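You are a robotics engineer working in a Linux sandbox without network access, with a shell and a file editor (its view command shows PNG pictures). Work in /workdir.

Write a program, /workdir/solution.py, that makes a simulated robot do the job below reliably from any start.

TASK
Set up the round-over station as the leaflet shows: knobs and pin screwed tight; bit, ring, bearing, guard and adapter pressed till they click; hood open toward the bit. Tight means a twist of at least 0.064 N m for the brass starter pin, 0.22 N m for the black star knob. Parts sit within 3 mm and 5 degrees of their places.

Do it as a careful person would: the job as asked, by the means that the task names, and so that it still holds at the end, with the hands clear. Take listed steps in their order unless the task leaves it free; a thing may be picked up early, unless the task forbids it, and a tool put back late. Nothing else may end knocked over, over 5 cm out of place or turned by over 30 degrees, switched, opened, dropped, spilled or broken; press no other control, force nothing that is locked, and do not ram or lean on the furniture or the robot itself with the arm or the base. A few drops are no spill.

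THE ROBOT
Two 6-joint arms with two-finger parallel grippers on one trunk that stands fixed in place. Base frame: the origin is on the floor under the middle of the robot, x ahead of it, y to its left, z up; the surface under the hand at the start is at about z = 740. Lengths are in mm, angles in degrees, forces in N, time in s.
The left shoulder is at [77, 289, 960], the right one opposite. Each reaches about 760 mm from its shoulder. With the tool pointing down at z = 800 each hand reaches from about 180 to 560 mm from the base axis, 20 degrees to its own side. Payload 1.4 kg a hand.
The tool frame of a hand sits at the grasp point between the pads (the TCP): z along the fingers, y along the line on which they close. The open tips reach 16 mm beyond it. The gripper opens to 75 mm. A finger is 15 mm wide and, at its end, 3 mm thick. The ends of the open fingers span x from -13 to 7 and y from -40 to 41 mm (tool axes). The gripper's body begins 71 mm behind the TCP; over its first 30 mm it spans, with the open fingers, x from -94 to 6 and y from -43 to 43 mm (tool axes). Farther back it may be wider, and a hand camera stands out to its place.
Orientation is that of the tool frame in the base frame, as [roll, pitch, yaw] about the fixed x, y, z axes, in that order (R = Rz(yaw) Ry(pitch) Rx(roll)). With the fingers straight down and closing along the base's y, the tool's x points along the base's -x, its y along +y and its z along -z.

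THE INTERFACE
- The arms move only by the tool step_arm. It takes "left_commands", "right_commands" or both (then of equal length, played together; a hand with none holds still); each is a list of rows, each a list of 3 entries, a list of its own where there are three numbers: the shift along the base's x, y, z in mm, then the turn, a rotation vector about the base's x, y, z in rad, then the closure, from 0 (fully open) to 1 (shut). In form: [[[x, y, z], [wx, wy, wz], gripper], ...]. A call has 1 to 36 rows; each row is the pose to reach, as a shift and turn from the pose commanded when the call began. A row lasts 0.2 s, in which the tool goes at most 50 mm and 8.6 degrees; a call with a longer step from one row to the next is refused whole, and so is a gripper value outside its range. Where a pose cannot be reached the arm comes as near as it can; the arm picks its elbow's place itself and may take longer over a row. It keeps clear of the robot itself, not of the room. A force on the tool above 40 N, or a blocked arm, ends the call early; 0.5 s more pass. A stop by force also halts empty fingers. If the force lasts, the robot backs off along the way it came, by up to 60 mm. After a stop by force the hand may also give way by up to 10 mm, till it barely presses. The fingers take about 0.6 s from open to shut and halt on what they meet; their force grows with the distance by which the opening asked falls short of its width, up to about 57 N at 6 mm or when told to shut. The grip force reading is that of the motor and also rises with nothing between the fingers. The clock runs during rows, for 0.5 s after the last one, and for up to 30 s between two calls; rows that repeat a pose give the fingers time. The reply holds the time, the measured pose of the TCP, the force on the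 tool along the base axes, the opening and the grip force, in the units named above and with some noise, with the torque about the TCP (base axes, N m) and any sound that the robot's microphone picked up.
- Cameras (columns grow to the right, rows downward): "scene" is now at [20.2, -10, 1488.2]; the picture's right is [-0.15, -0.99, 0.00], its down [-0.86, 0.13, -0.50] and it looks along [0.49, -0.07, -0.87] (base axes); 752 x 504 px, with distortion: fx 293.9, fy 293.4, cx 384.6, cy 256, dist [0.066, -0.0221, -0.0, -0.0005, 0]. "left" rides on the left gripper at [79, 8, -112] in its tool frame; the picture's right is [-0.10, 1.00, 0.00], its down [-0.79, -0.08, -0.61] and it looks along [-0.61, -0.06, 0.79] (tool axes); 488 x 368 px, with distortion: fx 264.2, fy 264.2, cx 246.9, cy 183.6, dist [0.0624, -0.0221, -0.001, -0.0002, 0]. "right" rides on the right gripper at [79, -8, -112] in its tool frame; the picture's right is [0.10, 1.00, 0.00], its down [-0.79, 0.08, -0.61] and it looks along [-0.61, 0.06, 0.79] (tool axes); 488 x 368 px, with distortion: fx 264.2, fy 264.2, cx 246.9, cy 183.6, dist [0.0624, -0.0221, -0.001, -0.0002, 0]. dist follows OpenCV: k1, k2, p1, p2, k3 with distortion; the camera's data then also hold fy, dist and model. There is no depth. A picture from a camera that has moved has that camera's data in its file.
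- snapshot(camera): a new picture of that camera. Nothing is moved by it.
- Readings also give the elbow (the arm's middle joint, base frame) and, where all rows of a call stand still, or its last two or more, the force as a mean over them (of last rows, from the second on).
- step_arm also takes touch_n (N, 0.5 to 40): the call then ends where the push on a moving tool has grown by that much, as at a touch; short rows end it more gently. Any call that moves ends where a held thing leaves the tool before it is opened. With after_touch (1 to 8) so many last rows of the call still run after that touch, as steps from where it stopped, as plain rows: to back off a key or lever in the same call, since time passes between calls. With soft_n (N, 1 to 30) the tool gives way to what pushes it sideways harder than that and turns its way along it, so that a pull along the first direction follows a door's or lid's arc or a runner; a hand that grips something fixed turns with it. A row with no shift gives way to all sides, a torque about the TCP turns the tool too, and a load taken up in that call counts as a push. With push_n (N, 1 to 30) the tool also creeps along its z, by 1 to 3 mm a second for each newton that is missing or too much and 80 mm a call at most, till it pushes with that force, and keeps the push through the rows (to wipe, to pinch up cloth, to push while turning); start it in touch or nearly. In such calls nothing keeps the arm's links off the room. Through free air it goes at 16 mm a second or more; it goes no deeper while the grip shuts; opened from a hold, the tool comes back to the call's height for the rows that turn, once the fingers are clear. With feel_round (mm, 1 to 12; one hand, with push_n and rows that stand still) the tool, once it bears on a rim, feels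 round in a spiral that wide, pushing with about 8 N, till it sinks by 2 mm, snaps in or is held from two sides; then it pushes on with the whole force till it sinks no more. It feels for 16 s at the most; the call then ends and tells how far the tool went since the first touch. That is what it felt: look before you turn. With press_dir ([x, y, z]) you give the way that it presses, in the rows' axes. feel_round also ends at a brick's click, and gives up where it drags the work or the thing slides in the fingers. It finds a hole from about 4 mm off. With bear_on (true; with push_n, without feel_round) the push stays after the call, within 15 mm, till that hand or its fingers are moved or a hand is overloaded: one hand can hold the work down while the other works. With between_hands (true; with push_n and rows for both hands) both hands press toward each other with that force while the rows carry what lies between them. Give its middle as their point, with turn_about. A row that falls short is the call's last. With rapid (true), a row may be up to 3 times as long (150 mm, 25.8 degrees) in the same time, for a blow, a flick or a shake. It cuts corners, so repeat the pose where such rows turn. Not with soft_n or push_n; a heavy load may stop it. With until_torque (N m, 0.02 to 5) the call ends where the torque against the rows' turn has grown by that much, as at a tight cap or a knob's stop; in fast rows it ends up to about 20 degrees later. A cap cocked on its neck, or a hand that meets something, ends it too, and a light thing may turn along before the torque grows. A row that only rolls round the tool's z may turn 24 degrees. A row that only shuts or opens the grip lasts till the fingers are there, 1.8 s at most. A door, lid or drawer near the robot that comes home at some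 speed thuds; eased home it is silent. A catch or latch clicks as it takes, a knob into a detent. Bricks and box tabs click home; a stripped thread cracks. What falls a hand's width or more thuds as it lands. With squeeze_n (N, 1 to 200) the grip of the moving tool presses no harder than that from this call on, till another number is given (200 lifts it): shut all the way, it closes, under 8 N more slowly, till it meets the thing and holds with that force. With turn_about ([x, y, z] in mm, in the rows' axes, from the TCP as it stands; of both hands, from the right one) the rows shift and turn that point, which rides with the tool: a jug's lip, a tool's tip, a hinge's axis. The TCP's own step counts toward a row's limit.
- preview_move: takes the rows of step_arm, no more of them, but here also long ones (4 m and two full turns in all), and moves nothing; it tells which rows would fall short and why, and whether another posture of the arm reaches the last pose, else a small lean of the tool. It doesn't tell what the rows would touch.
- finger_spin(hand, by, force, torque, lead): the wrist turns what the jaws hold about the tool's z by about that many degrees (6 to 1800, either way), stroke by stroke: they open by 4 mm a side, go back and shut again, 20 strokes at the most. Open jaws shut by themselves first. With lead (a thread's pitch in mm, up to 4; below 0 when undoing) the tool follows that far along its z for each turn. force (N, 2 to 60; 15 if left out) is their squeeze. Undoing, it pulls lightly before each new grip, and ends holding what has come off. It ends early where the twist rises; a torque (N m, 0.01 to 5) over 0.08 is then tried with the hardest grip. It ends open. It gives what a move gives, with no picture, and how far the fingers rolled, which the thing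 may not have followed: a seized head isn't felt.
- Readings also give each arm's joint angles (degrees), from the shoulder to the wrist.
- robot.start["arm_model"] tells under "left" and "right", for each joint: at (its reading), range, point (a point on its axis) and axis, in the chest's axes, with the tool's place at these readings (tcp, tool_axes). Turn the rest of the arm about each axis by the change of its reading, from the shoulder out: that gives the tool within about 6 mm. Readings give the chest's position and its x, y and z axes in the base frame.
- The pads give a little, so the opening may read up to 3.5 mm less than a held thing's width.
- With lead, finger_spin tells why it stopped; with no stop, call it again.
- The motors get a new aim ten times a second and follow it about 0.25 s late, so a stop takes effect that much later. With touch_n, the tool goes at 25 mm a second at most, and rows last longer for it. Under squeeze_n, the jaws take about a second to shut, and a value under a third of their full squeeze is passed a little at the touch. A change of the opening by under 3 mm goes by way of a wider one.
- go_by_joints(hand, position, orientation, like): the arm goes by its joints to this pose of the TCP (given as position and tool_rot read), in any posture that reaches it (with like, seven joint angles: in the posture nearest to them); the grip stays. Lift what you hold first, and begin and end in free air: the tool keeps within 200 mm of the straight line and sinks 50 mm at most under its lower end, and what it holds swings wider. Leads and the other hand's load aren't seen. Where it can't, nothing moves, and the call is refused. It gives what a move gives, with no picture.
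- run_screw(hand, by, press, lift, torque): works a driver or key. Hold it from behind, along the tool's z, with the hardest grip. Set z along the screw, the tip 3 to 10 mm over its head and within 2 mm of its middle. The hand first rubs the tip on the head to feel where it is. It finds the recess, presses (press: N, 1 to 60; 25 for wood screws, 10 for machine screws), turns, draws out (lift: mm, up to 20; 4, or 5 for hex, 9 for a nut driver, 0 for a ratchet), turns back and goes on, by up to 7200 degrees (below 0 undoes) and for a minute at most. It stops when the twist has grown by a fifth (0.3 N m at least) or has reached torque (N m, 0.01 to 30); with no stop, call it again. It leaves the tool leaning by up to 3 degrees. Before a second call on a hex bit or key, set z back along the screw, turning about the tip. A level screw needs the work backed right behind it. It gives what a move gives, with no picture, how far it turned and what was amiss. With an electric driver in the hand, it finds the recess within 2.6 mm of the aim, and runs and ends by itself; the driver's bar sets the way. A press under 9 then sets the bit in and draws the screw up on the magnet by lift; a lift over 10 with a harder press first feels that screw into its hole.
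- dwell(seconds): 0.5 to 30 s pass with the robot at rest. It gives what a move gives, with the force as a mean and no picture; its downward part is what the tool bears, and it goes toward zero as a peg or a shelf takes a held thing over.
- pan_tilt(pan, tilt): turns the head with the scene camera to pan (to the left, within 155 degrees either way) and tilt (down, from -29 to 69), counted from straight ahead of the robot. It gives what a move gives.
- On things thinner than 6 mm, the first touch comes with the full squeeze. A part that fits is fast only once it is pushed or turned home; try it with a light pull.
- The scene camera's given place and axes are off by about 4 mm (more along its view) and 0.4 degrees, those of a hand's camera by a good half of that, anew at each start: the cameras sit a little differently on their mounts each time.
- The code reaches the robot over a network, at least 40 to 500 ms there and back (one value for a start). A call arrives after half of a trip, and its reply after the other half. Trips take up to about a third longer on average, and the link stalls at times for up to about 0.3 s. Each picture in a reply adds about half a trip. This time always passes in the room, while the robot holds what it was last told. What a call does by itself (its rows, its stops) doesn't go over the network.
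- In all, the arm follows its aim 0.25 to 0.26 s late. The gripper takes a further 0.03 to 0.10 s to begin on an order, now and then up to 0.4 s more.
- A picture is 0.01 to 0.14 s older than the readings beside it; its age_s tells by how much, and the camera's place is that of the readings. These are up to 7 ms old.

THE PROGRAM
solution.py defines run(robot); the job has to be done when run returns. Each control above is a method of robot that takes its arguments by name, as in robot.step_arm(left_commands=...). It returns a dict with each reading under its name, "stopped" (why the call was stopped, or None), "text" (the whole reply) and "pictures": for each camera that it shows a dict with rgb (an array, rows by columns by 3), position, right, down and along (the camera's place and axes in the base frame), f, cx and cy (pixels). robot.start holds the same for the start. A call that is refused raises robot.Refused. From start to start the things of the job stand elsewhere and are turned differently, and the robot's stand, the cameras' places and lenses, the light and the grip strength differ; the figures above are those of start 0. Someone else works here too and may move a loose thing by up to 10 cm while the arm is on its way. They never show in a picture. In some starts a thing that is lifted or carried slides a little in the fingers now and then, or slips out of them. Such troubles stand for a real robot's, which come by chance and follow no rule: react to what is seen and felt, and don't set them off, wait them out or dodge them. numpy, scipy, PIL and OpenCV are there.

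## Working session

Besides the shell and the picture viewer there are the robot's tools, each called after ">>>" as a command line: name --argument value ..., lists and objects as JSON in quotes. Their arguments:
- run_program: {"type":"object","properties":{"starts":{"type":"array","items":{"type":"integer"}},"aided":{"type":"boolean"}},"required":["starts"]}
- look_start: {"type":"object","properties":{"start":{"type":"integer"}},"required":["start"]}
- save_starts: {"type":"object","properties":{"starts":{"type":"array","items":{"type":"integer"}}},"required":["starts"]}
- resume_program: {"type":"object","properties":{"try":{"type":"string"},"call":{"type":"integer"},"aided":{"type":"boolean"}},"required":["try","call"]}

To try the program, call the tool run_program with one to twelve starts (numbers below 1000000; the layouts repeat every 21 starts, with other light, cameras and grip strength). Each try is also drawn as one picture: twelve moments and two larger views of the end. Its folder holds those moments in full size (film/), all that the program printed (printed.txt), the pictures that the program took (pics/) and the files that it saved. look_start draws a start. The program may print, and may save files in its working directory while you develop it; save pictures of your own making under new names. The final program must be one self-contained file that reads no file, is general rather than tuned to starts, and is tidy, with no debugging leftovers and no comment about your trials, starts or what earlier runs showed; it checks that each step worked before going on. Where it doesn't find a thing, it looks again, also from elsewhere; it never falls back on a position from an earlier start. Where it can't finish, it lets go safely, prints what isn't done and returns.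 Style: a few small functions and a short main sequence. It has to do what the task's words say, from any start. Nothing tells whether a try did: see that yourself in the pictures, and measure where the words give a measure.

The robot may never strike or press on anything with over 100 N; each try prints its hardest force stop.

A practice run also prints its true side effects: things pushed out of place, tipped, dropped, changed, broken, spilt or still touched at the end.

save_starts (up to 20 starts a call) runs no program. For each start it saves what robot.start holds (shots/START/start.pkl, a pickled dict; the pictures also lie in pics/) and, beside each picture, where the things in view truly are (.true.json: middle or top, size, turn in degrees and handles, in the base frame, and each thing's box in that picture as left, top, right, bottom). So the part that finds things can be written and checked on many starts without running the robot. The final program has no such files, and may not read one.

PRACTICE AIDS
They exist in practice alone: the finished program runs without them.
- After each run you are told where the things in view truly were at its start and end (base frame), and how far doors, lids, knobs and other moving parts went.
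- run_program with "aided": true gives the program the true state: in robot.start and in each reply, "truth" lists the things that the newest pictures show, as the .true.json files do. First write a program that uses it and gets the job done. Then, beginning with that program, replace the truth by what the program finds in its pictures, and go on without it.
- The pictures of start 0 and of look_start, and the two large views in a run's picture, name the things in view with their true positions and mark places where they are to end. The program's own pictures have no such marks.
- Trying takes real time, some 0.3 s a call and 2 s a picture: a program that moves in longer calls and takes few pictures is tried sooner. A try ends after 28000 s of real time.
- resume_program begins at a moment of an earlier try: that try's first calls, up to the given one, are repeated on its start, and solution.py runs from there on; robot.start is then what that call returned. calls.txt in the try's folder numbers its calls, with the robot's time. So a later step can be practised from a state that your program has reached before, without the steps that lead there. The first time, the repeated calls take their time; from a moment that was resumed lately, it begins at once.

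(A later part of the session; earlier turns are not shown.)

```bash
cd /workdir; cat src/s4_motion.py src/s5_plan.py
```

```text
# ---------------------------------------------------------------- looking and moving

def tool(x, y, z, yaw=0.0, pitch=0.0):
    """A tool pose; with pitch, the wrist leans back toward the hand's camera."""
    return at(x, y, z, yaw) @ pose(turn=(0, -pitch, 0)) @ DOWN


def raised(T, height):
    return at(z=height) @ T


def between(A, B, share):
    return moved(A, step_between(A, B) * share)


@lru_cache
def hand_points(opening):
    """Points on the outside of the gripper, its camera and the wrist, in the tool frame."""
    points = []
    for side in (-1, 1):
        for solid in FINGERS[side]:
            for share in np.linspace(0, 1, 4, endpoint=False):
                front, back, inner, rear = solid.corners[:4] * (1 - share) + solid.corners[4:] * share
                points += [p + (0, side * opening / 2, 0) for p in (back, inner, *np.linspace(front, rear, 4))]
    half = max(45, opening / 2 + 28)
    points += product(np.linspace(-94, 10, 5), np.linspace(-half, half, 5), (-71, -101))
    points += product((55, 80, 105), (-30, 0, 30), (-88, -112, -140))
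    points += [(x - 44, y, z) for x, y in disc(36)[::10] for z in (-130, -170, -210)]
    return np.array(points)


@lru_cache
def thing_points(name):
    """Points all over a part, some millimetres apart."""
    faces = [face for solid in SHAPES[kind_of(name)] for face in solid.corners[ConvexHull(solid.corners).simplices]]
    points = np.vstack([corners_of(name)] + [line(face[i - 1], face[i])[:, :3] for face in faces for i in range(3)])
    points = points[np.argsort(-norm(points - centre_of(name), axis=1))]
    return points[np.unique((points / 7).round(), axis=0, return_index=True)[1]]


def eased(path, pace):
    """Rows along a path that start and end gently."""
    lengths = [max(norm(step[:3]), norm(step[3:]) / DEG * 4.5) for step in map(step_between, path, path[1:])]
    along = np.r_[0, np.cumsum(lengths)] + np.arange(len(path)) * 1e-6
    time = np.linspace(0, 1, int(1.4 * along[-1] / pace) + 3)[1:]
    marks = np.interp(along[-1] * (time - .6 * np.sin(2 * np.pi * time) / (2 * np.pi)), along, range(len(path)))
    return [between(path[int(m)], path[min(int(m) + 1, len(path) - 1)], m % 1) for m in marks]


def strides(A, B, most):
    """Poses from A on to B, at most so many mm apart."""
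    step = step_between(A, B)
    n = int(max(norm(step[:3]) / most, norm(step[3:]) / DEG / min(.4 * most, 8))) + 1
    return [moved(A, step * (i + 1) / n) for i in range(n)]


def within_reach(hand, T):
    """That pose, or the nearest one that the arm reaches: lower, or along the line from the arm's foot."""
    if joint_room(joints_for(hand, T)) > 2 * DEG:
        return T
    inward = unit(np.array([60, 300 * side_of(hand), T[2, 3]]) - T[:3, 3])
    shifts = np.array(list(product(range(-60, 160, 5), (0, 10, 25, 50, 100))))
    poses = np.tile(T, (len(shifts), 1, 1))
    poses[:, :3, 3] += shifts @ [inward, (0, 0, -1)]
    return poses[(np.minimum(joint_room(joints_for(hand, poses)), 2 * DEG) - abs(shifts) @ (1e-5, 3e-5)).argmax()]


def strain(hand, poses, obstacles, opening, lifts=(0, 45), margin=14):
    """How awkward tool poses are, with the lifts over them: infinite if out of reach or in collision."""
    q, points = np.array([joints_for(hand, raised(poses, lift)) for lift in lifts]), hand_points(opening)
    room, gap = joint_room(q).min(0) / DEG, np.full(len(poses), -1.0)
    fine = (room > 0) & (abs(q[..., 5]).max(0) < 113 * DEG)
    gap[fine] = gaps_at(obstacles, poses[fine], points, np.clip(norm(points, axis=1) / 7 - 5, 0, margin))
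    cost = 6 / (np.maximum(gap, -.5) + 1.5) + 12 / (abs(room) + 2) + .3 * abs(q[0, :, 4] - np.pi / 2)
    return np.where(gap > -.5, cost, np.inf)


class Cell:
    """The robot, with what it knows of the room."""

    def __init__(self, robot):
        self.robot, self.world, self.sounds = robot, World(), ""
        self.take(robot.start)
        self.aim, self.closure = dict(self.world.read), dict.fromkeys(HANDS, 0.0)
        for hand in HANDS:
            mount = inv(self.world.read[hand]) @ camera_pose(robot.start["pictures"][hand])
            self.world.put(hand + " camera", hand, mount, doubt(1.3, 2.6, .2, .2))

    def take(self, reply):
        self.reply, self.sounds = reply, self.sounds + (reply.get("heard") or "")
        for hand in HANDS:
            turn = Rotation.from_euler("xyz", reply[hand + "_tool_rot"], degrees=True).as_rotvec()
            joints = np.delete(reply[hand + "_joint angles"], 2) * DEG
            self.world.note_arm(hand, pose(reply[hand + "_position"], turn), joints)
            self.world.opening[hand] = reply[hand + "_opening"]

    def held(self, hand):
        return [name for name in self.world.things if self.world.parent[name] == hand]

    def force(self, hand):
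        return np.array(self.reply.get(hand + "_mean force", self.reply[hand + "_wrist_force"]))

    def latched(self):
        """A catch snaps as it takes, and pops as it comes undone."""
        return self.sounds.rfind("snap") > self.sounds.rfind("pop")

    def snapshot(self, camera):
        data = self.robot.snapshot(camera=camera)["pictures"][camera]
        if camera == "scene":
            self.world.put("scene camera", None, camera_pose(data), doubt(3, 6, .4, .4))
        self.picture = Picture(data, camera)
        return self.picture

    def look(self, hand, name=None, base="plate"):
        """Fit the plate, a base and a part to a new picture; returns how well each shows."""
        picture, world, shares = self.snapshot(hand), self.world, {}
        if not self.held(hand) and world.opening[hand] > 30:
            fit(world, picture, [hand])
        apart = world.family(name) if name else []
        for fixed in ("plate", "holder"):
            if fixed in ("plate", world.root(base), name and world.root(name)):
                changes = [partial(world.loosen, hand + " slack", k * SLACK) for k in (3, 6)]
                names = [other for other in world.family(fixed) if other not in apart]
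                shares[fixed] = best_fit(world, picture, names, .62, changes)
        if name:
            shares[name] = best_fit(world, picture, apart, .72 if self.held(hand) else .62, second_thoughts(world, name))
        return shares

    def send(self, hand, poses, hold=1, **options):
        """Run the hand through these commanded poses. Returns why it stopped early, if it did."""
        poses = [T for pair in zip([self.aim[hand], *poses], poses) for T in strides(*pair, 45)] + [poses[-1]] * hold
        for first in range(0, len(poses), 36):
            part = poses[first:first + 36]
            steps = [step_between(self.aim[hand], T) for T in part]
            rows = [[step[:3].tolist(), step[3:].tolist(), self.closure[hand]] for step in steps]
            self.take(self.robot.step_arm(**{hand + "_commands": rows}, **options))
            stop = self.reply["stopped"] or ("out of reach" if "out of reach" in self.reply["text"] else None)
            self.aim[hand] = self.world.read[hand] if stop or "push_n" in options else part[-1]
            for name in self.held(hand):
                if self.world.opening[hand] < 4 or "left the tool" in (stop or ""):
                    self.world.attach(name, None, NUDGED)
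                    raise Lost(f"the {name} slipped out of the fingers")
            if stop and (self.reply["stopped"] or distance(self.aim[hand], poses[-1]) > 12):
                return stop
        return None

    def shift(self, hand, step, pace=6, hold=1, **options):
        """Move by a step from the commanded pose, at so many mm a row."""
        step = np.pad(np.array(step, float), (0, 6 - len(step)))
        return self.send(hand, strides(self.aim[hand], moved(self.aim[hand], step), pace), hold, **options)

    def jaws(self, hand, opening, sink=0):
        self.closure[hand] = float(np.clip(1 - opening / 75, 0, 1))
        return self.send(hand, [raised(self.aim[hand], -sink)], 2)

    def reading_for(self, hand, T):
        """What the hand's pose reads when it truly is at T."""
        q = joints_for(hand, within_reach(hand, T))
        return moved(T, -self.world.arm_error(hand, error_basis(hand, q)))

    def route(self, hand, goal, height):
        """Commanded poses: up to that height, across by the joints, and down to the goal."""
        ends = [self.aim[hand], self.reading_for(hand, goal)]
        tops = [within_reach(hand, raised(T, max(0, height - T[2, 3]))) for T in ends]
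        a, b = (joints_for(hand, T) for T in tops)
        across = []
        for share in np.linspace(0, 1, int(abs(b - a).max() / (2 * DEG)) + 2):
            T = chain(hand, a + (b - a) * share)[0]
            across.append(within_reach(hand, raised(T, max(0, between(*tops, share)[2, 3] - T[2, 3]))))
        return [ends[0], *strides(ends[0], tops[0], 15)], across, [tops[1], *strides(tops[1], ends[1], 15)]

    def travel(self, hand, goal, pace=26):
        """Go to a pose through free air, as low as the things on the way allow."""
        world, held = self.world, self.held(hand)
        if distance(self.aim[hand], world.read[hand]) > 6:
            self.aim[hand] = world.read[hand]
        points = np.vstack([hand_points(round(max(world.opening[hand], 75 * (1 - self.closure[hand]))))[::2]]
                           + [carry(inv(world.pose(hand)) @ world.pose(name), thing_points(name)) for name in held])
        obstacles, error, routes = world.scene([hand, *held]), world.pose(hand) @ inv(world.read[hand]), []
        for height in np.arange(min(goal[2, 3], self.aim[hand][2, 3]), 1030, 14):
            legs = self.route(hand, goal, height)
            path = np.concatenate(legs)
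            gaps = gaps_at(obstacles, error @ path, points)
            ends = [np.maximum(0, norm(path[:, :2, 3] - T[:2, 3], axis=1) - 10) / 3 for T in (path[0], path[-1])]
            routes.append(((gaps - np.minimum(16, np.minimum(gaps[0] + ends[0], gaps[-1] + ends[1]) - 3)).min(), legs))
            if routes[-1][0] > 0:
                break
        stop = self.send(hand, [T for leg in max(routes, key=lambda route: route[0])[1] for T in eased(leg, pace)], 4)
        if stop:
            raise Trouble(f"the {hand} hand stopped on its way: {stop}")

    def park(self, hand):
        aside = tool(250, 440 * side_of(hand), 1000)
        if norm(self.miss(hand, aside)[:3]) > 30:
            self.travel(hand, aside)

    def miss(self, name, goal):
        return step_between(self.world.pose(name), goal)

    def nudge(self, hand, name, step, pace=4, **options):
        """Move the hand so that its tool, or the part in it, makes a step."""
        now, grip = self.world.pose(name), self.world.pose(hand)
        return self.shift(hand, step_between(grip, moved(now, step) @ inv(now) @ grip), pace, 2, **options)
# ---------------------------------------------------------------- the leaflet's steps, and how to grip for them

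# A part rests on a base. It meets its guide `entry` higher, coming from `aside` along x with a `lean` about y,
# and ends `short` of its rest until it is screwed or pressed home.
Place = namedtuple("Place", "base rest entry aside lean short", defaults=(0, 0, 0, 0))
SEATS = {
    "bit": Place("plate", at(0, 0, -33.8), 22.4, short=3),
    "ring": Place("plate", at(0, 0, -6.4), 6.4, short=4),
    "bearing": Place("bit", at(0, 0, 40.3), 9.1, short=3),
    "pin": Place("plate", at(-50, -65), 9, short=6),
    "fence": Place("plate", at(68), 15.5),
    "left knob": Place("plate", at(68, 100, 5.7), 9.8, short=6),
    "right knob": Place("plate", at(68, -100, 5.7), 9.8, short=6),
    "hood": Place("fence", at(-11.9), 5.7, aside=14, lean=2.3 * DEG),
    "adapter": Place("hood", at(0, 0, 35), 19, short=3),
    "right featherboard": Place("fence", at(-49.4, -92, 49.9), 9, aside=-4, lean=.8 * DEG),
    "left featherboard": Place("fence", at(-49.4, 92, 49.9), 9, aside=-4, lean=.8 * DEG),
    "guard": Place("fence", at(-49.4, 0, 49.9), 9, short=3),
}
PRESSED = ("bit", "bearing", "adapter", "guard")  # in the grip; the ring is pressed with the fingertips
THREADS = {"pin": (.16, 1.0), "knob": (.4, 1.5)}  # the twist to reach (N m), and degrees a row for the last stroke


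class Grip:
    """Where the fingers take a part, in its frame: their width, how low their tips go, how far they overlap it.

    A spare grip only serves to bring a fallen part into a better pose.
    """

    def __init__(self, width, low, pad, yaws=(0,), x=0, ys=(0,), spare=False):
        self.width, self.low, self.pad, self.yaws, self.x, self.ys, self.spare = width, low, pad, yaws, x, ys, spare
        self.wide, self.loose = round(min(75, width + 16)), round(width + 8)

    def tool_on_part(self, yaw, pitch, y, pad):
        T = tool(self.x, y, self.low, yaw, pitch) @ at(-.5 + .36 * pad, 0, -16 + .93 * pad)
        lowest = carry(T, np.array([(6.5, 0, 16), (-5, 0, 16), (-13, 0, 8)]))[:, 2].min()
        return raised(T, max(self.low - lowest, .9 * pad))


ALL_ROUND, ALONG, ACROSS = degrees(-180, 168, 12), degrees(0, 180, 180), degrees(90, 270, 180)
GRIPS = {
    "bit": [Grip(32.4, 27.5, 4), Grip(12.7, 10, 6, spare=True)],
    "ring": [Grip(55.4, 2.5, 2)],
    "bearing": [Grip(19, .5, 4)],
    "pin": [Grip(13.6, 13, 8), Grip(13.6, 2, 4, spare=True)],
    "knob": [Grip(34, 39, 9), Grip(17.4, 18, 8, spare=True)],
    "adapter": [Grip(34.4, 28, 9), Grip(39.2, 4, 8, spare=True)],
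    "hood": [Grip(31.6, 38, 8, degrees(-180, 165, 15)), Grip(58.8, 16, 8, ALONG, spare=True),
             Grip(56, 27, 7, ACROSS, spare=True)],
    "fence": [Grip(18, 29, 11, ACROSS, -49.4, (0, -15, 15, -30, 30))],
    "featherboard": [Grip(22.2, 13, 8, ALONG), Grip(16.2, 13, 8, ACROSS)],
    "guard": [Grip(50, 4, 7, ALONG), Grip(17.1, 6, 6, ACROSS)],
}
Move = namedtuple("Move", "name hand grip hold opening start place end final")


@lru_cache
def holds_of(kind, grip):
    """The tool poses on a part in which the hand keeps off the rest of it, and how insecure each is."""
    pitches = degrees(-180, 170, 10) if grip.spare else degrees(-130, 130, 5)
    options = list(product(grip.yaws, pitches, grip.ys, {grip.pad, min(grip.pad, 4)}))
    holds = np.array([grip.tool_on_part(*option) for option in options])
    costs = np.array([abs(y) / 30 + (grip.pad - pad) + 8 * grip.spare for _, _, y, pad in options])
    free = gaps_at([(at(), SHAPES[kind])], holds, hand_points(grip.loose)) > 0
    return holds[free], costs[free]


def spins_of(kind, T, tight):
    """The turns about its own axis that are worth trying for a part at a pose."""
    if kind not in ROUND:
        return np.zeros(1)
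    if abs(T[2, 2]) > .85:
        return ALL_ROUND
    return np.arctan2(T[2, 1], T[2, 0]) + np.add.outer(ALONG, degrees(-24 * tight, 24 * tight, 12)).ravel()


def rate(world, name, T, shunned, seat=False, tight=False):
    """For each hand, grip and hold: the cost of having the part at a pose, and the best turn for it there.

    In a tight spot the hand does without its margins, and the fingers open less.
    """
    kind, obstacles, costs = kind_of(name), world.scene([*world.family(name), *HANDS]), []
    spins = spins_of(kind, T, tight)
    for hand, grip in product(HANDS, GRIPS[kind]):
        holds, insecure = holds_of(kind, grip)
        tools = np.array([T @ at(yaw=spin) for spin in spins]) @ holds[:, None]
        pitch, roll = np.arcsin(np.clip(-tools[..., 2, 0], -1, 1)) / DEG, abs(tools[..., 2, 1])
        cost = insecure[:, None] / 2 + abs(pitch - 8) / 24 + np.maximum(abs(pitch) - 35, 0) / 5 + 4 * roll + 14 * tight
        cost += sum(4 * (norm((tools - other) * (1, 1, 1, .004), axis=(-2, -1)) < .35) for other in shunned)
        fine = (tools[..., 2, 2] < -.45) & (roll < .45 + .2 * tight) & (not (seat and grip.spare))
        if tilt_of(T) > 80 * DEG:
            fine[fine] = gaps_at([(T, SHAPES[kind])], raised(tools[fine], 20), hand_points(grip.loose)) > 0
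        cost[~fine] = np.inf
        if fine.any():
            opening = grip.loose if seat or tight else grip.wide
            cost[fine] += strain(hand, tools[fine], obstacles, opening, margin=0 if tight else 14)
        costs.append(cost)
    costs = np.vstack(costs)
    short_strokes = 25 / np.maximum(np.isfinite(costs).sum(1) - 3, .1) * (seat and kind in THREADS)
    return costs.min(1) + short_strokes, spins[costs.argmin(1)]


def has_room(world, name, place, margin):
    points = carry(world.pose(place.base) @ place.rest, thing_points(name))
    return clearance(world.scene(["table", *world.family(name), *HANDS]), points).min() > margin


def homes(world, name):
    """The free places on the holder and the station that are made for such a part."""
    places = [Place("holder", rest, 14) for other, rest in ON_HOLDER.items() if kind_of(other) == kind_of(name)]
    places += [seat for other, seat in SEATS.items() if kind_of(other) == kind_of(name)]
    twins = [other for other in SEATS if other != name and kind_of(other) == kind_of(name)]
    gap = lambda place, twin: norm(world.pose(twin)[:2, 3] - (world.pose(place.base) @ place.rest)[:2, 3])
    return [place for place in places if all(gap(place, twin) > 30 for twin in twins)]


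def table_spots(world, name):
    """Free spots on the table in front of the robot, the nearest to its middle first."""
    spots = sorted(product((270, 310), range(-300, 301, 25)), key=lambda spot: abs(spot[1]))
    others = world.scene(["table", *world.family(name), *HANDS])
    return [spot for spot in spots if clearance(others, carry(at(*spot, TABLE + 15), circle(0, 0, 30, 0)[:, :3])).min() > 20]


def stopovers(world, name):
    """Places where a part can be set down to be gripped anew."""
    kind, T = kind_of(name), world.pose(name)
    if name == "fence":
        x, y = T[:2, 3]
        places = [Place("table", at(a, b, 0, yaw_of(T) - turn))
                  for a, b, turn in product(np.arange(370, x + 40, 30), (y + 10, y + 40, y + 70), degrees(0, 30, 15))]
        return [place for place in places if has_room(world, name, place, 12)]
    places = [place for place in homes(world, name) if place is not SEATS[name] or kind in THREADS]
    spots = table_spots(world, name)
    for spot, stance in product(spots[:1] + sorted(spots, key=lambda spot: norm(spot - T[:2, 3]))[:1], stances(kind)):
        yaws = degrees(0, 0 if kind in ROUND and abs(stance[2, 2]) > .99 else 330, 30)
        places += [Place("table", at(*spot, 0, yaw) @ stance) for yaw in yaws]
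    return places


def next_move(world, name, shunned):
    """The move into the part's seat or, if no grip serves for that, to the best stopover on the way.

    It keeps away from the shunned tool poses if it can.
    """
    kind, parent, places = kind_of(name), world.parent[name] or "table", [SEATS[name]]
    rated = lambda place, *how: rate(world, name, raised(world.pose(place.base) @ place.rest, place.short), shunned, *how)
    start = Place(parent, inv(world.pose(parent)) @ world.pose(name), 14)
    takes, take_spins = map(np.array, zip(rated(start), rated(start, False, True)))
    ratings = [rated(places[0], True)]
    if (takes + ratings[0][0]).min() > 15:
        places += stopovers(world, name)
        ratings += [rated(place) for place in places[1:]]
    sets, set_spins = map(np.array, zip(*ratings))
    onward = np.r_[0, np.full(len(places) - 1, np.inf)]
    risks = [8 + place.entry / 4 + 10 * (tilt_of(place.rest) > DEG) for place in places[1:]]
    for _ in range(3):
        onward[1:] = (sets[1:] + (sets + onward[:, None]).min(0)).min(1) + risks
    total = takes[:, None] + sets + onward[:, None]
    if np.isinf(total.min()):
        raise Trouble(f"no grip brings the {name} to its place")
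    tight, p, h = np.unravel_index(total.argmin(), total.shape)
    hand, grip, hold = [(hand, grip, T) for hand, grip in product(HANDS, GRIPS[kind]) for T in holds_of(kind, grip)[0]][h]
    spin, opening = take_spins[tight, h], grip.loose if tight else grip.wide
    end = places[p].rest @ at(yaw=set_spins[p, h] - spin)
    return Move(name, hand, grip, at(yaw=spin) @ hold, opening, start, places[p], end, p == 0)
```

```bash
cd /workdir; cat src/s6_job.py
```

```text
# ---------------------------------------------------------------- finding things

def upright(first, last, gap, lift=0):
    return [at(z=lift, yaw=yaw) for yaw in degrees(first, last, gap)]


WHERE = {
    "plate": ((330, 600, -250, 150), upright(-20, 20, 5, 39.8)),
    "leaflet": ((560, 850, -400, 150), upright(-21, 21, 3)),
    "other leaflet": ((560, 850, 150, 800), upright(-21, 21, 3)),
    "holder": ((280, 680, 0, 480), upright(-45, 45, 5)),
    "fence": ((280, 700, -580, -150), upright(50, 130, 4)),
    "adapter": ((200, 720, -520, 100), [at()]),
    "hood": ((180, 680, -520, 100), upright(-180, 165, 15)),
}


def overview(cell, names):
    """Find things on the table with the head's camera, turning it for those that are missed."""
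    for hand in HANDS:
        cell.park(hand)
    for pan, tilt in ((0, 60), (-15, 54), (15, 54)):
        cell.take(cell.robot.pan_tilt(pan=pan, tilt=tilt))
        picture = cell.snapshot("scene")
        names = [name for name in names
                 if not search(cell.world, picture, name, (*WHERE[name][0], TABLE + 1), WHERE[name][1])]
        if not any("leaflet" not in name for name in names):
            return
    if "plate" in names or "holder" in names:
        raise Trouble("not found: " + ", ".join(names))


def survey(cell):
    for name, (area, _) in WHERE.items():
        cell.world.put(name, None, at(np.mean(area[:2]), np.mean(area[2:]), NOWHERE), STANDING)
    for name, rest in ON_HOLDER.items():
        cell.world.put(name, "holder", rest, SEATED)
    overview(cell, WHERE)


def viewpoint(world, name, spot, height, eyes, yaw):
    """The easiest hand and tool pose with a free view of a spot: from above and away from these eyes, or along a yaw."""
    obstacles, views = world.scene([name, *HANDS]), []
    spot = surface(world, name, [spot])[0] + (0, 0, 15)
    angles = np.array(list(product(degrees(-90, 90, 30), degrees(-20, 55, 15))))
    poses = np.array([tool(*spot, *pair) @ at(0, 0, -height) for pair in angles])
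    wishes = abs(angles + (0, .2)) @ (.3, .8) if yaw is None else abs(angles - (yaw, .45)) @ (5, 8)
    for hand in HANDS:
        for T, cost in zip(poses, strain(hand, poses, obstacles, 75, (0,)) + wishes):
            eye = (T @ world.rest[hand + " camera"])[:3, 3]
            hidden = cast(obstacles, eye, unit(spot - eye)[None])[0][0] < norm(spot - eye)
            views.append((cost + 3 * hidden + 5 * any(norm(eye - other) < 80 for other in eyes), hand, T))
    return min(views, key=lambda view: view[0])


def resting_poses(kind):
    gap = min(20, 600 / norm(corners_of(kind) - centre_of(kind), axis=1).max())
    return [at(yaw=yaw) @ stance for stance in stances(kind)
            for yaw in degrees(0, 0 if kind in ROUND and abs(stance[2, 2]) > .99 else 359, gap)]


def guesses_for(world, name, last):
    """Poses that a part may have: about as it was last seen, or in a place that is made for it."""
    middle = at(*carry(last, centre_of(name)))
    turned = [middle @ at(yaw=yaw) @ inv(middle) @ last for yaw in degrees(0, 270, 90)]
    return turned + [raised(world.pose(place.base) @ place.rest, place.short) for place in homes(world, name)]


def view(cell, name, spot, height, eyes, yaw=None):
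    """Point a hand's camera at a spot. Returns that hand, or None if neither gets there."""
    cost, hand, T = viewpoint(cell.world, name, spot, height, eyes, yaw)
    if np.isinf(cost):
        return None
    cell.park(other_than(hand))
    cell.closure[hand] = 0
    cell.travel(hand, T)
    eyes.append(cell.world.pose(hand + " camera")[:3, 3])
    return hand


def examine(cell, name, spot, last, eyes):
    """Search round a spot with the hands' cameras, until two views from different sides agree."""
    world, kind, found, chances = cell.world, kind_of(name), False, 1
    marks = np.array([(0, 0, 0), (0, 0, 30 * (kind not in FLAT)), (30 * (kind not in (*ROUND, "hood")), 0, 0)])
    for _ in range(5):
        reach, height = (40, 90) if found else (130, 140)
        hand = chances and view(cell, name, spot, height, eyes)
        if not hand:
            return False
        cell.look(hand, base="holder")
        area = (spot[0] - reach, spot[0] + reach, spot[1] - reach, spot[1] + reach, np.inf)
        if not search(world, cell.picture, name, area, resting_poses(kind), guesses_for(world, name, last), 50):
            chances -= 1
        elif found and norm(carry(world.pose(name), marks) - carry(last, marks), axis=1).max() < 7:
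            return True
        else:
            last, found, chances = world.pose(name), True, chances + (not found)
            spot = carry(last, centre_of(name))[:2]
    return False


def locate(cell, name):
    """Find a part anew: where it was last, then farther and farther off. Returns whether it was found."""
    world, eyes = cell.world, []
    if world.parent[name] == "holder":
        overview(cell, ["holder"])
    last = world.pose(name)
    centre = carry(last, centre_of(name))[:2]
    grid = sorted(product((270, 430, 590), range(-510, 520, 170)), key=lambda spot: norm(spot - centre))
    for spot in (centre, centre, *grid) * 2:
        world.put(name, None, at(*centre, NOWHERE), STANDING)
        if examine(cell, name, spot, last, eyes):
            return True
    return False


def sight(cell, hand, name, base="plate"):
    """Make sure of a part's pose. Returns whether the base matches its model as well."""
    shares = cell.look(hand, name, base)
    if not shares[name] >= SEEN:
        raise Lost(f"the {name} is not where it should be")
    return shares.get(cell.world.root(base)) != 0


def wall_shading(world, picture, T):
    """How much brighter the hood's side toward -x of T is at the top than at the foot; 0 if it doesn't show.

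    A wall gets brighter upward, while the opening leads into shadow.
    """
    camera = world.pose(picture.frame)
    points = carry(T, np.array(list(product([-29], range(-20, 21, 2), (6, 28)))))
    pixels, rays = picture.pixels(carry(inv(camera), points)), points - camera[:3, 3]
    free = cast(world.scene(["hood"]), camera[:3, 3], unit(rays))[0] > norm(rays, axis=1)
    shown = (free & picture.inside(pixels) & (unit(rays) @ T[:3, 0] > .3)).reshape(-1, 2).all(1)
    if shown.sum() < 8:
        return 0
    u, v = pixels.reshape(-1, 2, 2)[shown].round().astype(int).T
    foot, top = picture.rgb[v, u].mean((1, 2)) + 10
    return np.log(top / foot)


def find_opening(cell):
    """Look at one side of the hood after another, until the open one or all the others were seen."""
    world, turns, walls = cell.world, upright(0, 270, 90), np.zeros(4)
    yaws = np.array([yaw_of(world.pose("hood") @ turn) for turn in turns])
    for side in np.argsort(abs(yaws)):
        if not walls[side] and walls.min() > -.15 and (walls > .08).sum() < 3:
            hand = view(cell, "hood", world.pose("hood")[:2, 3], 80, [], yaws[side])
            if hand:
                sight(cell, hand, "hood")
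                walls += [wall_shading(world, cell.picture, world.pose("hood") @ turn) for turn in turns]
    base = world.parent["hood"]
    world.put("hood", base, inv(world.pose(base)) @ world.pose("hood") @ turns[walls.argmin()], NUDGED)


# ---------------------------------------------------------------- taking and placing

def lower(cell, hand, name, goal, stop, entry=-9, most=6):
    """Steer the tool or its part down to `stop` over a goal, until a push or a click. Returns the height reached.

    It waits over the guide's entry till it is in line, and goes straight on from there.
    """
    waits, clicks = 0, cell.sounds.count("snap")
    for _ in range(40):
        miss = cell.miss(name, goal())
        height, aside = -miss[2], norm(miss[:2])
        if abs(height - stop) < (.8 if stop < 5 else 2) or cell.force(hand)[2] > most or cell.sounds.count("snap") > clicks:
            break
        stride = min(height - stop, max(3, .7 * (height - max(entry + 2, -2))))
        if entry + 1 < height < entry + 6 and aside > .8 and waits < 5:
            stride, waits = height - entry - 3, waits + 1
        elif entry + 6 < height and aside > 4.5 and waits < 2:
            stride, waits = min(stride, 0), waits + 1
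        step = miss * (.9 if aside > 3 else .6) * (height > entry + 1)
        if cell.nudge(hand, name, np.r_[step[:2], -stride, step[3:]], max(1.6, stride / 3)):
            raise Trouble(f"the {hand} hand is blocked")
    return -cell.miss(name, goal())[2]


def end_of(world, move):
    return world.pose(move.place.base) @ move.end


def is_in(world, move):
    """Whether the part has entered its guide, or rests on the table where it should."""
    end, T, place = end_of(world, move), world.pose(move.name), move.place
    step = step_between(end, T)
    turned = tilt_of(inv(end) @ T) / 2 if kind_of(move.name) in ROUND else norm(step[3:])
    across = 12 if place.base == "table" else np.clip(place.entry - place.short, 2.5, 4.5)
    return abs(step[2]) < ((place.short + place.entry) / 2 or 4) and norm(step[:2]) < across and turned < 6 * DEG


def is_screwed(move):
    return move.final and kind_of(move.name) in THREADS


def on_thread(world, move):
    """Whether a screw stands in its seat, where it may not be pulled."""
    off = inv(end_of(world, move)) @ world.pose(move.name)
    near = norm(off[:2, 3]) < 5 and off[2, 3] < move.place.entry - 1 and tilt_of(off) < 12 * DEG
    return is_screwed(move) and near


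def placed(world, move):
    return is_in(world, move) or on_thread(world, move)


def hold_now(world, move):
    return inv(world.pose(move.name)) @ world.pose(move.hand)


def grasp(cell, move):
    world, name, hand = cell.world, move.name, move.hand
    goal = lambda: world.pose(name) @ move.hold
    cell.park(other_than(hand))
    cell.closure[hand] = 1 - move.opening / 75
    cell.travel(hand, raised(goal(), 48))
    sight(cell, hand, name)
    lower(cell, hand, hand, goal, 22)
    sight(cell, hand, name)
    if lower(cell, hand, hand, goal, 0) > 3:
        raise Trouble(f"the fingers met something beside the {name}")
    cell.jaws(hand, 0)
    if not -6 < world.opening[hand] - move.grip.width < 4:
        raise Lost(f"the fingers missed the {name}")
    world.attach(name, hand, doubt(1.2, 1, 2, 4))


def lift(cell, move):
    if cell.shift(move.hand, (0, 0, 40), 5, 2, touch_n=20):
        raise Trouble(f"the {move.name} does not come free")
    sight(cell, move.hand, move.name)
    pads = [carry(hold, np.array([0, 0, 10])) for hold in (move.hold, hold_now(cell.world, move))]
    if norm(pads[0] - pads[1]) > 9:
        raise Trouble(f"the {move.name} slid in the fingers")


def next_aim(misses):
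    """Where a guide most likely is, given the offsets at which the part landed on its rim."""
    grid = np.array(list(product(np.linspace(-3, 3, 25), repeat=2)))
    near = lambda offset, width: np.exp(-.5 * np.square((grid - offset) / width).sum(1))
    return grid[np.prod([near(0, 1)] + [1 - .7 * near(miss, .6) for miss in misses], 0).argmax()]


def hover(cell, move, goal):
    """Carry the part to where it hangs free over a goal."""
    world, name, hand = cell.world, move.name, move.hand
    poses = np.array([raised(goal, move.place.entry + height) for height in range(30, 75, 6)])
    T = poses[np.minimum(gaps_at(world.scene([hand, name]), poses, thing_points(name)), 12).argmax()]
    cell.travel(hand, T @ inv(world.pose(name)) @ world.pose(hand), 20)
    sight(cell, hand, name, move.place.base)


def still_fits(world, move):
    """Whether the hand can bring the part to its place as it now holds it."""
    there = raised(end_of(world, move), move.place.short + 3) @ hold_now(world, move)
    cost = strain(move.hand, there[None], world.scene([move.name, *HANDS]), world.opening[move.hand], (0,))[0]
    return np.isfinite(cost) or distance(hold_now(world, move), move.hold, 50) < 5


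def insert(cell, move):
    """Set the part into its guide; where it lands on the rim, lift it and aim anew."""
    world, name, hand, place, misses = cell.world, move.name, move.hand, move.place, []
    beside = lambda: world.pose(place.base) @ at(place.aside) @ move.end
    leaning = at(-place.aside / 6) @ move.end @ pose(turn=(0, place.lean, 0))
    goal = lambda: at(*next_aim(misses)) @ world.pose(place.base) @ leaning
    stop = place.short if move.final and name in PRESSED else -4
    hover(cell, move, beside())
    for attempt in range(12):
        if not still_fits(world, move):
            raise Trouble(f"the {name} has shifted too far in the fingers")
        lower(cell, hand, name, beside, place.entry + 9)
        sight(cell, hand, name, place.base)
        over = cell.aim[hand]
        lower(cell, hand, name, goal, stop, place.entry, min(5 + attempt / 2, 8))
        world.may_tip(name, 3 * DEG)
        entered = sight(cell, hand, name, place.base) and placed(world, move) or cell.latched()
        misses.append(-cell.miss(name, end_of(world, move))[:2])
        if entered and (not is_screwed(move) or takes_thread(cell, move)):
            return
        cell.shift(hand, (0, 0, max(0, over[2, 3] + 2 - cell.aim[hand][2, 3])), 3, 0)
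        cell.shift(hand, step_between(cell.aim[hand], raised(over, 2)), 10, 2)
        world.may_tip(name, 3 * DEG)
    raise Trouble(f"the {name} does not go in")


def press(cell, hand):
    """Push straight down, harder each time, until the click."""
    for force in (8, 12, 15):
        if not cell.latched():
            cell.send(hand, [cell.aim[hand]], 9, push_n=force, press_dir=[0, 0, -1], bear_on=True)


def let_go(cell, move):
    world, name, hand = cell.world, move.name, move.hand
    if cell.force(hand)[2] > 5 and name not in PRESSED:
        cell.shift(hand, (0, 0, cell.force(hand)[2] / 2), 3, 2)
    off = inv(end_of(world, move)) @ world.pose(name)
    world.put(name, move.place.base, move.end @ at(yaw=yaw_of(off)), doubt(max(1.5, norm(off[:2, 3])), 2, 4, 3))
    cell.jaws(hand, world.opening[hand] + 10, 1.5 * (move.final and name in PRESSED))


def press_ring(cell, move):
    """Push it flush with the fingertips."""
    cell.shift(move.hand, (0, 0, 14), 5, 2)
    cell.jaws(move.hand, 43)
    goal = lambda: raised(end_of(cell.world, move), 6.4 - move.grip.low) @ move.hold
    lower(cell, move.hand, move.hand, goal, 4)
    press(cell, move.hand)


def leave(cell, move):
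    """Lift the hand off a part and check that it sits in its place."""
    world, name, place = cell.world, move.name, move.place
    cell.shift(move.hand, (0, 0, 40), 6, 2)
    sight(cell, move.hand, name)
    if move.final:
        off = inv(end_of(world, move)) @ world.pose(name)
        if norm(off[:3, 3]) > 2.5 or tilt_of(off) > 4 * DEG or name in (*PRESSED, "ring") and not cell.latched():
            raise Trouble(f"the {name} does not sit fast in its place")
        world.put(name, place.base, move.end @ at(yaw=yaw_of(off) * (kind_of(name) in ROUND)), SEATED)


def put_down(cell, move):
    """Lower a part, however it lies in the fingers, onto a free spot of the table."""
    world, name, hand = cell.world, move.name, move.hand
    T = world.pose(move.start.base) @ move.start.rest
    spots = [(T[:2, 3], 0), *product(table_spots(world, name), degrees(-90, 90, 45))]
    tools = np.array([at(*spot, 0, yaw) @ at(*-T[:2, 3]) @ T @ move.hold for spot, yaw in spots])
    ends = tools @ inv(hold_now(world, move))
    tools[:, 2, 3] += TABLE + 2 - carry(ends[0], corners_of(name))[:, 2].min()
    crowded = [99 * (not has_room(world, name, Place(None, end), 15)) for end in tools @ inv(hold_now(world, move))]
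    end = tools[(strain(hand, tools, world.scene([name, *HANDS]), move.grip.wide) + crowded).argmin()]
    cell.travel(hand, raised(end, 50))
    lower(cell, hand, hand, lambda: end, -10, 40)


def withdraw(cell, move):
    """Get the hand empty and clear after a trouble; a part goes back to its place on the holder, or onto the table."""
    world, name, hand = cell.world, move.name, move.hand
    back = move._replace(place=move.start, end=move.start.rest, final=False)
    bases = lambda: [way.place.base for way in (move, back) if placed(world, way) and way.place.base != "table"]
    for way_out in (insert, put_down)[move.start.base == "table":]:
        if cell.held(hand) and not bases():
            with suppress(Trouble):
                way_out(cell, back)
    if cell.held(hand):
        with suppress(Trouble):
            cell.shift(hand, (0, 0, TABLE - world.pose(hand)[2, 3]), 5, touch_n=8)
        world.attach(name, next(iter(bases()), None), NUDGED)
    cell.jaws(hand, max(world.opening[hand] + 7, move.opening))
    cell.shift(hand, (0, 0, 40), 6, 2)


# ---------------------------------------------------------------- screwing

class Spindle:
    """Turns the screw in a hand about the axis of its seat, between a low and a high angle."""

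    def __init__(self, cell, move):
        world, self.cell, self.hand = cell.world, cell, move.hand
        self.axis, self.hold = world.pose(move.place.base) @ move.place.rest, hold_now(world, move)
        self.height = np.clip(-cell.miss(move.name, self.axis)[2], 0, move.place.short)
        self.angle, ends = self.angle_near(0), []
        for way in (-1, 1):
            angles = self.angle + way * degrees(0, 120, 4)
            poses = np.array([self.tool_at(angle, 0) for angle in angles[1:]])
            costs = strain(move.hand, poses, world.scene([move.name, *HANDS]), move.grip.loose, (-6, 9))
            ends.append(angles[max(0, np.isinf([*costs, np.inf]).argmax() - 2)])
        middle = np.clip(np.mean(ends), self.angle - 60 * DEG, self.angle + 60 * DEG)
        self.low, self.high = max(ends[0], middle - 65 * DEG), min(ends[1], middle + 65 * DEG)

    def tool_at(self, angle, press):
        return self.axis @ at(z=self.height - press, yaw=angle) @ self.hold

    def angle_near(self, guess):
        return guess + yaw_of(at(yaw=-guess) @ inv(self.axis) @ self.cell.world.pose(self.hand) @ inv(self.hold))

    def swing(self, last, press, pace=7, **options):
        """Turn at so many degrees a row. Returns whether the twist stopped it."""
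        angles = np.linspace(self.angle, last, int(abs(last - self.angle) / (pace * DEG)) + 2)[1:]
        poses = [self.cell.reading_for(self.hand, self.tool_at(angle, press)) for angle in angles]
        stop = self.cell.send(self.hand, poses, 2, **options)
        self.angle = self.angle_near(last) if stop else last
        return "torque" in (stop or "")


def takes_thread(cell, move):
    """Turn a screw back and on again, and try with a light pull whether it holds."""
    spindle = Spindle(cell, move)
    spindle.swing(min(spindle.high, max(spindle.angle, spindle.low + 70 * DEG)), 1.5)
    spindle.swing(max(spindle.low, spindle.angle - 70 * DEG), 2.5, until_torque=.12)
    before = cell.world.pose(move.hand)
    cell.shift(move.hand, (0, 0, 9), 3, 3)
    return cell.miss(move.hand, before)[2] > -4


def screw(cell, move):
    """Turn a part down its thread in quick strokes; once the twist rises, a slow one makes it tight."""
    world, name, hand, spindle, snug = cell.world, move.name, move.hand, Spindle(cell, move), False
    for _ in range(int(9 * 2 * np.pi / max(spindle.high - spindle.low, .4))):
        first, (twist, pace) = spindle.angle, THREADS[kind_of(name)] if snug else (.07, 7)
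        stopped = spindle.swing(spindle.low, 2.5, pace, until_torque=twist)
        if stopped and snug:
            return
        spindle.height, snug = max(0, spindle.height - (first - spindle.angle) / (2 * np.pi)), stopped
        world.attach(name, move.place.base, SEATED)
        cell.jaws(hand, move.grip.loose + 2)
        spindle.swing(spindle.high, 0)
        cell.jaws(hand, 0)
        world.attach(name, hand, doubt(1, 1, 1, 3))
    raise Trouble(f"the {name} does not get tight")


# ---------------------------------------------------------------- the job

def carry_out(cell, move):
    world, name = cell.world, move.name
    grasp(cell, move)
    if not placed(world, move):
        lift(cell, move)
        insert(cell, move)
    if is_screwed(move):
        screw(cell, move)
    elif move.final and name in PRESSED:
        press(cell, move.hand)
    elif name != "ring" and -cell.miss(name, end_of(world, move))[2] > .8:
        lower(cell, move.hand, name, partial(end_of, world, move), -3, 99, 12)
    let_go(cell, move)
    if move.final and name == "ring":
        press_ring(cell, move)
    leave(cell, move)


def mount(cell, name):
    """Bring a part into its seat. After a trouble: free the hand, find the part anew, and grip it another way."""
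    world, troubles, shunned, cell.sounds = cell.world, 0, [], ""
    unsure = world.pose(name)[2, 3] < 0
    for _ in range(14):
        move = None
        try:
            if troubles > 11 or unsure and not locate(cell, name):
                break
            if name == "hood" and tilt_of(world.pose(name)) < 10 * DEG:
                find_opening(cell)
            move, unsure = next_move(world, name, shunned), False
            carry_out(cell, move)
            if move.final:
                return
        except (Trouble, cell.robot.Refused) as trouble:
            print(f"Trouble: {trouble}.")
            if move:
                shunned += [world.pose(move.start.base) @ move.start.rest @ move.hold, end_of(world, move) @ move.hold]
                withdraw(cell, move)
            troubles += 1 if move or isinstance(trouble, Lost) else 4
            unsure = isinstance(trouble, Lost) or not move or not world.parent[name]
    raise Trouble(f"the {name} could not be mounted")


def run(robot):
    cell, to_do = Cell(robot), list(SEATS)
    try:
        survey(cell)
        while to_do:
            mount(cell, to_do[0])
            to_do.pop(0)
        print("The station is set up.")
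    except (Trouble, robot.Refused) as trouble:
        print(f"Stopped: {trouble}. Not done: {', '.join(to_do)}.")
    for hand in HANDS:
        with suppress(Trouble):
            cell.park(hand)
```

```bash
cd /workdir/dev; cat debug.py; cat tr.py; cat ov.py; cat zo.py; cat mkd.sh; ls ../runs | tail -30
```

```text
# ======== development harness
import pickle, time, zlib, base64, traceback, sys
np.set_printoptions(precision=1, suppress=True, linewidth=200)
LOG = []; NCALL = [0]; OUT = open('trace.txt', 'w'); TRIALS = []
def ps(T): return '(%.1f %.1f %.1f y%.1f t%.1f)' % (*T[:3, 3], yaw_of(T) / DEG, tilt_of(T) / DEG)
def ms(m): return '[%.1f %.1f %.1f|%.1f %.1f %.1f]' % (*m[:3], *m[3:] / DEG)
def fs(f): return '[%.0f %.0f %.0f]' % tuple(f)
def say(*a): _print('#%d' % NCALL[0], *a, file=OUT, flush=True)
_print = print
def print(*a, **k): _print(*a, **k); say('PRINT', *a)
class Recorder:
    def __init__(s, robot): s.robot = robot; s.start = robot.start; s.Refused = robot.Refused
    def __getattr__(s, name):
        def call(**kw):
            r = getattr(s.robot, name)(**kw); NCALL[0] += 1
            keep = dict(r); keep['pictures'] = {c: dict(p, rgb=cv2.imencode('.jpg', p['rgb'], [1, 97, cv2.IMWRITE_JPEG_SAMPLING_FACTOR, 0x111111])[1]) for c, p in (r.get('pictures') or {}).items()}
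            LOG.append(dict(n=NCALL[0], call=name, kw=kw, reply=keep))
            odd = [l for l in r['text'].split('\n') if l.split(':')[0] not in r and 'joints allow' not in l] if name != 'snapshot' else []
            odd += [k[:12] + ' ' + str(r[k])[-100 if 'reach' in k else 0:][:100 if 'reach' in k else 70] for k in r if (k in ('heard', 'stopped') or 'out of reach' in k) and r[k]]
            if odd: say('    !', ' / '.join(odd)[:260])
            return r
        return call
def truth_of(word):
    return ' '.join('<%d %d %d y%d t%d>' % (*t['centre'], (t['yaw'] + 270) % 360 - 180, t['tilt']) for t in (LOG[-1]['reply'].get('truth') or []) if word in t['name'].split()[-1])
def world_now(w):
    s = w.saved(); s['P'] = s['P'].astype(np.float32); return s
def _after(owner, name, then, first=None):
    f = getattr(owner, name) if owner else globals()[name]
    def g(*a, **k):
        if first: first(*a, **k)
        r = f(*a, **k); then(r, *a, **k); return r
    setattr(owner, name, g) if owner else globals().__setitem__(name, g)
def _looked(shares, cell, hand, name=None, base=None):
    wanted = [name] if name else []
    w = cell.world; LOG[-1].update(world=world_now(w), shares=shares)
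    say('  look', 'plate %.2f' % shares.get('plate', np.nan) + (' holder %.2f' % shares['holder'] if 'holder' in shares else ''), *['%s %.2f %s %s' % (n, shares.get(n, np.nan), ps(w.pose(n)), truth_of(kind_of(n))) for n in wanted])
_after(Cell, 'look', _looked)
def _snapped(pic, cell, camera): LOG[-1].update(before=world_now(cell.world)); LOG[-1]['world'] = LOG[-1]['before']
_after(Cell, 'snapshot', _snapped)
def _nudged(r, cell, hand, name, *a, **k):
    goal = sys._getframe(2).f_locals.get('goal'); say('    v', ms(-cell.miss(name, goal())) if goal else '', fs(cell.force(hand)))
_after(Cell, 'nudge', _nudged)
def _jaws(r, cell, hand, opening, *a):
    if sys._getframe(2).f_code.co_name != 'screw' or opening == 0: say('  jaws', '%.1f' % cell.world.opening[hand], fs(cell.force(hand)))
_after(Cell, 'jaws', _jaws)
def _sent(r, cell, hand, *a, **k):
    if 'until_torque' in k or 'push_n' in k: say('    swing' if 'until_torque' in k else '  push', k.get('until_torque') or k.get('push_n'), ps(cell.world.pose(hand) @ DOWN), fs(cell.force(hand)), '<%.2f %.2f %.2f>' % tuple(cell.reply[hand + '_wrist_torque']))
_after(Cell, 'send', _sent)
_after(None, 'evidence', lambda r, world, picture, name: TRIALS.append((r[0] * (2 - 1 / (r[1] + .001)) * r[2], r[1], r[2], world.pose(name))))
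def _searched(r, world, picture, name, *a, **k):
    LOG[-1].update(world=world_now(world)); best = []
    for t in sorted(TRIALS, key=lambda t: -t[0]):
        if all(norm(step_between(t[3], b[3]) * [1, 1, 1, 20, 20, 20]) > 10 for b in best): best.append(t)
    TRIALS.clear(); say('search', name, r, ps(world.pose(name)), truth_of(kind_of(name)), ' '.join('%d/%.2f/%.2f/%d,%d,y%d,t%d' % (a, s, l, *T[:2, 3], yaw_of(T) / DEG, tilt_of(T) / DEG) for a, s, l, T in best[:3]))
_after(None, 'search', _searched)
def _moving(cell, m):
    w = cell.world; say('MOVE', m.name, m.hand, ps(w.pose(m.name) @ m.hold @ DOWN), '>', m.place.base, m.final, ps(end_of(w, m) @ m.hold @ DOWN))
_after(None, 'carry_out', lambda *a: 0, _moving)
_after(None, 'takes_thread', lambda r, cell, move: say('  thread', r, fs(cell.force(move.hand)), '%.1f' % cell.world.pose(move.hand)[2, 3]))
_after(None, 'wall_shading', lambda r, w, p, T: r and say('  wall', ps(T), '%.2f' % r))
for _n in ('insert', 'press', 'screw', 'let_go', 'leave', 'locate', 'withdraw', 'put_down'):
    _after(None, _n, lambda *a, **k: 0, lambda *a, _n=_n, **k: say(' ', _n))
_mount = mount
def mount(cell, name):
    if STOP == name: raise SystemError('stop')
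    say('== checkpoint', name); return _mount(cell, name)
_run = run
def run(robot):
    t = time.process_time()
    try: _run(Recorder(robot)); say('END cpu %.0f' % (time.process_time() - t))
    except Exception: e = traceback.format_exc(); say('FAILED', e.strip().split('\n')[-1] if 'Trouble' in e[-150:] else e[-1200:]); _print(e[-100:])
    finally: pickle.dump(LOG, open('log.pkl', 'wb'))
# tr.py run [first last] [-v]: compact trace
import sys,glob,re
a=[x for x in sys.argv[1:] if x!='-v']; full='-v' in sys.argv
lines=open(sorted(glob.glob('/workdir/runs/%s*'%a[0]))[0]+'/trace.txt').read().split('\n')
def num(x):
    if x.isdigit(): return int(x)
    return int([l for l in lines if 'checkpoint '+x in l or 'MOVE '+x in l][0].split()[0][1:])
lo=num(a[1]) if len(a)>1 else 0; hi=num(a[2]) if len(a)>2 else 1e9; n=0; out=[]
for l in lines:
    m=re.match(r'#(\d+)',l); n=int(m.group(1)) if m else n
    if lo<=n<=hi and 'checkpoint' not in l: out.append(re.sub(r' +',' ',l).replace('-0]','0]').replace('-0 ','0 '))
if not full:
    kind=lambda l:(l.split()+['',''])[1]
    o=[]
    for i,l in enumerate(out):
        nxt=kind(out[i+1]) if i+1<len(out) else ''
        if kind(l)=='v' and nxt=='v': continue
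        if kind(l) in('swing','jaws','!') and 'heard' not in l and any(kind(x)=='jaws' for x in out[i+1:i+3]) and any(kind(x)=='swing' for x in out[i+1:i+3]): continue
        o.append(l)
    out=o
print('\n'.join(x[:200] for x in out))
# ov.py run n1,n2,.. [cols scale crop] : overlays
from lib import *
L=load(sys.argv[1]); N={l['n']:l for l in L}
if len(sys.argv)<3:
    for l in L:
        if 'shares' in l: print(l['n'],l['kw']['camera'][0],' '.join('%s:%.2f'%(''.join(x[:3] for x in k.split()),v) for k,v in l['shares'].items() if v==v))
    sys.exit()
ns=eval('[%s]'%sys.argv[2]); cols=int(sys.argv[3]) if len(sys.argv)>3 else 3; sc=float(sys.argv[4]) if len(sys.argv)>4 else 1.3; crop=eval(sys.argv[5]) if len(sys.argv)>5 else None
ims=[]
for n in ns:
    l=N[abs(n)]; cam=l['kw']['camera']; pic=picture_of(l)
    if 'world' in l and n>0: w=World(); vars(w).update(l['world']); im=overlay(w,pic,sc,gamma=.8)
    else: im=cv2.resize((255*(pic.rgb/255)**.8).astype(np.uint8),None,fx=sc,fy=sc,interpolation=cv2.INTER_CUBIC)
    if crop: im=im[int(crop[0]*sc):int(crop[1]*sc),int(crop[2]*sc):int(crop[3]*sc)]
    ims.append(im[::-1,::-1].copy() if cam!='scene' else im)
mont(ims,cols,labels=ns)
# zo.py name radius run:n run:-n ... zoomed crops about a thing
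from lib import *
name=sys.argv[1].replace('_',' '); r=int(sys.argv[2]); ims=[]; C={}
for a in sys.argv[3:]:
    run,ns=a.split(':')
    if run not in C: C[run]={l['n']:l for l in load(run)}
    for n in eval('[%s]'%ns):
        l=C[run][abs(n)]; pic=picture_of(l); w=World(); vars(w).update(l['world']); sc=200/r
        p=pic.pixels(carry(inv(w.pose(pic.frame))@w.pose(name),centre_of(name)))
        im=overlay(w,pic,sc,gamma=.75) if n>0 else cv2.resize((255*(pic.rgb/255)**.75).astype(np.uint8),None,fx=sc,fy=sc,interpolation=cv2.INTER_CUBIC)
        ims.append((cv2.getRectSubPix(im,(400,400),tuple(map(float,(p+.5)*sc)))[::-1,::-1].copy(),'%s %d'%(run[-3:],n)))
mont([i for i,_ in ims],4,labels=[l for _,l in ims])
# mkd.sh "list or None" count seed
python3 -c "import sys; open('/tmp/d1.py','w').write(open('/workdir/dev/d1.py').read() % (sys.argv[1], int(sys.argv[2]), int(sys.argv[3])))" "$1" $2 $3 && python3 /workdir/dev/build.py /tmp/d1.py
023_start111
023_start113
023_start114
023_start115
023_start116
023_start119
023_start120
023_start122
023_start123
023_start124
024_start108
024_start111
024_start119
024_start123
025_start126
025_start127
025_start128
025_start138
026_start129
026_start130
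026_start131
026_start132
026_start133
026_start134
026_start135
026_start136
026_start137
026_start139
026_start140
026_start142
```

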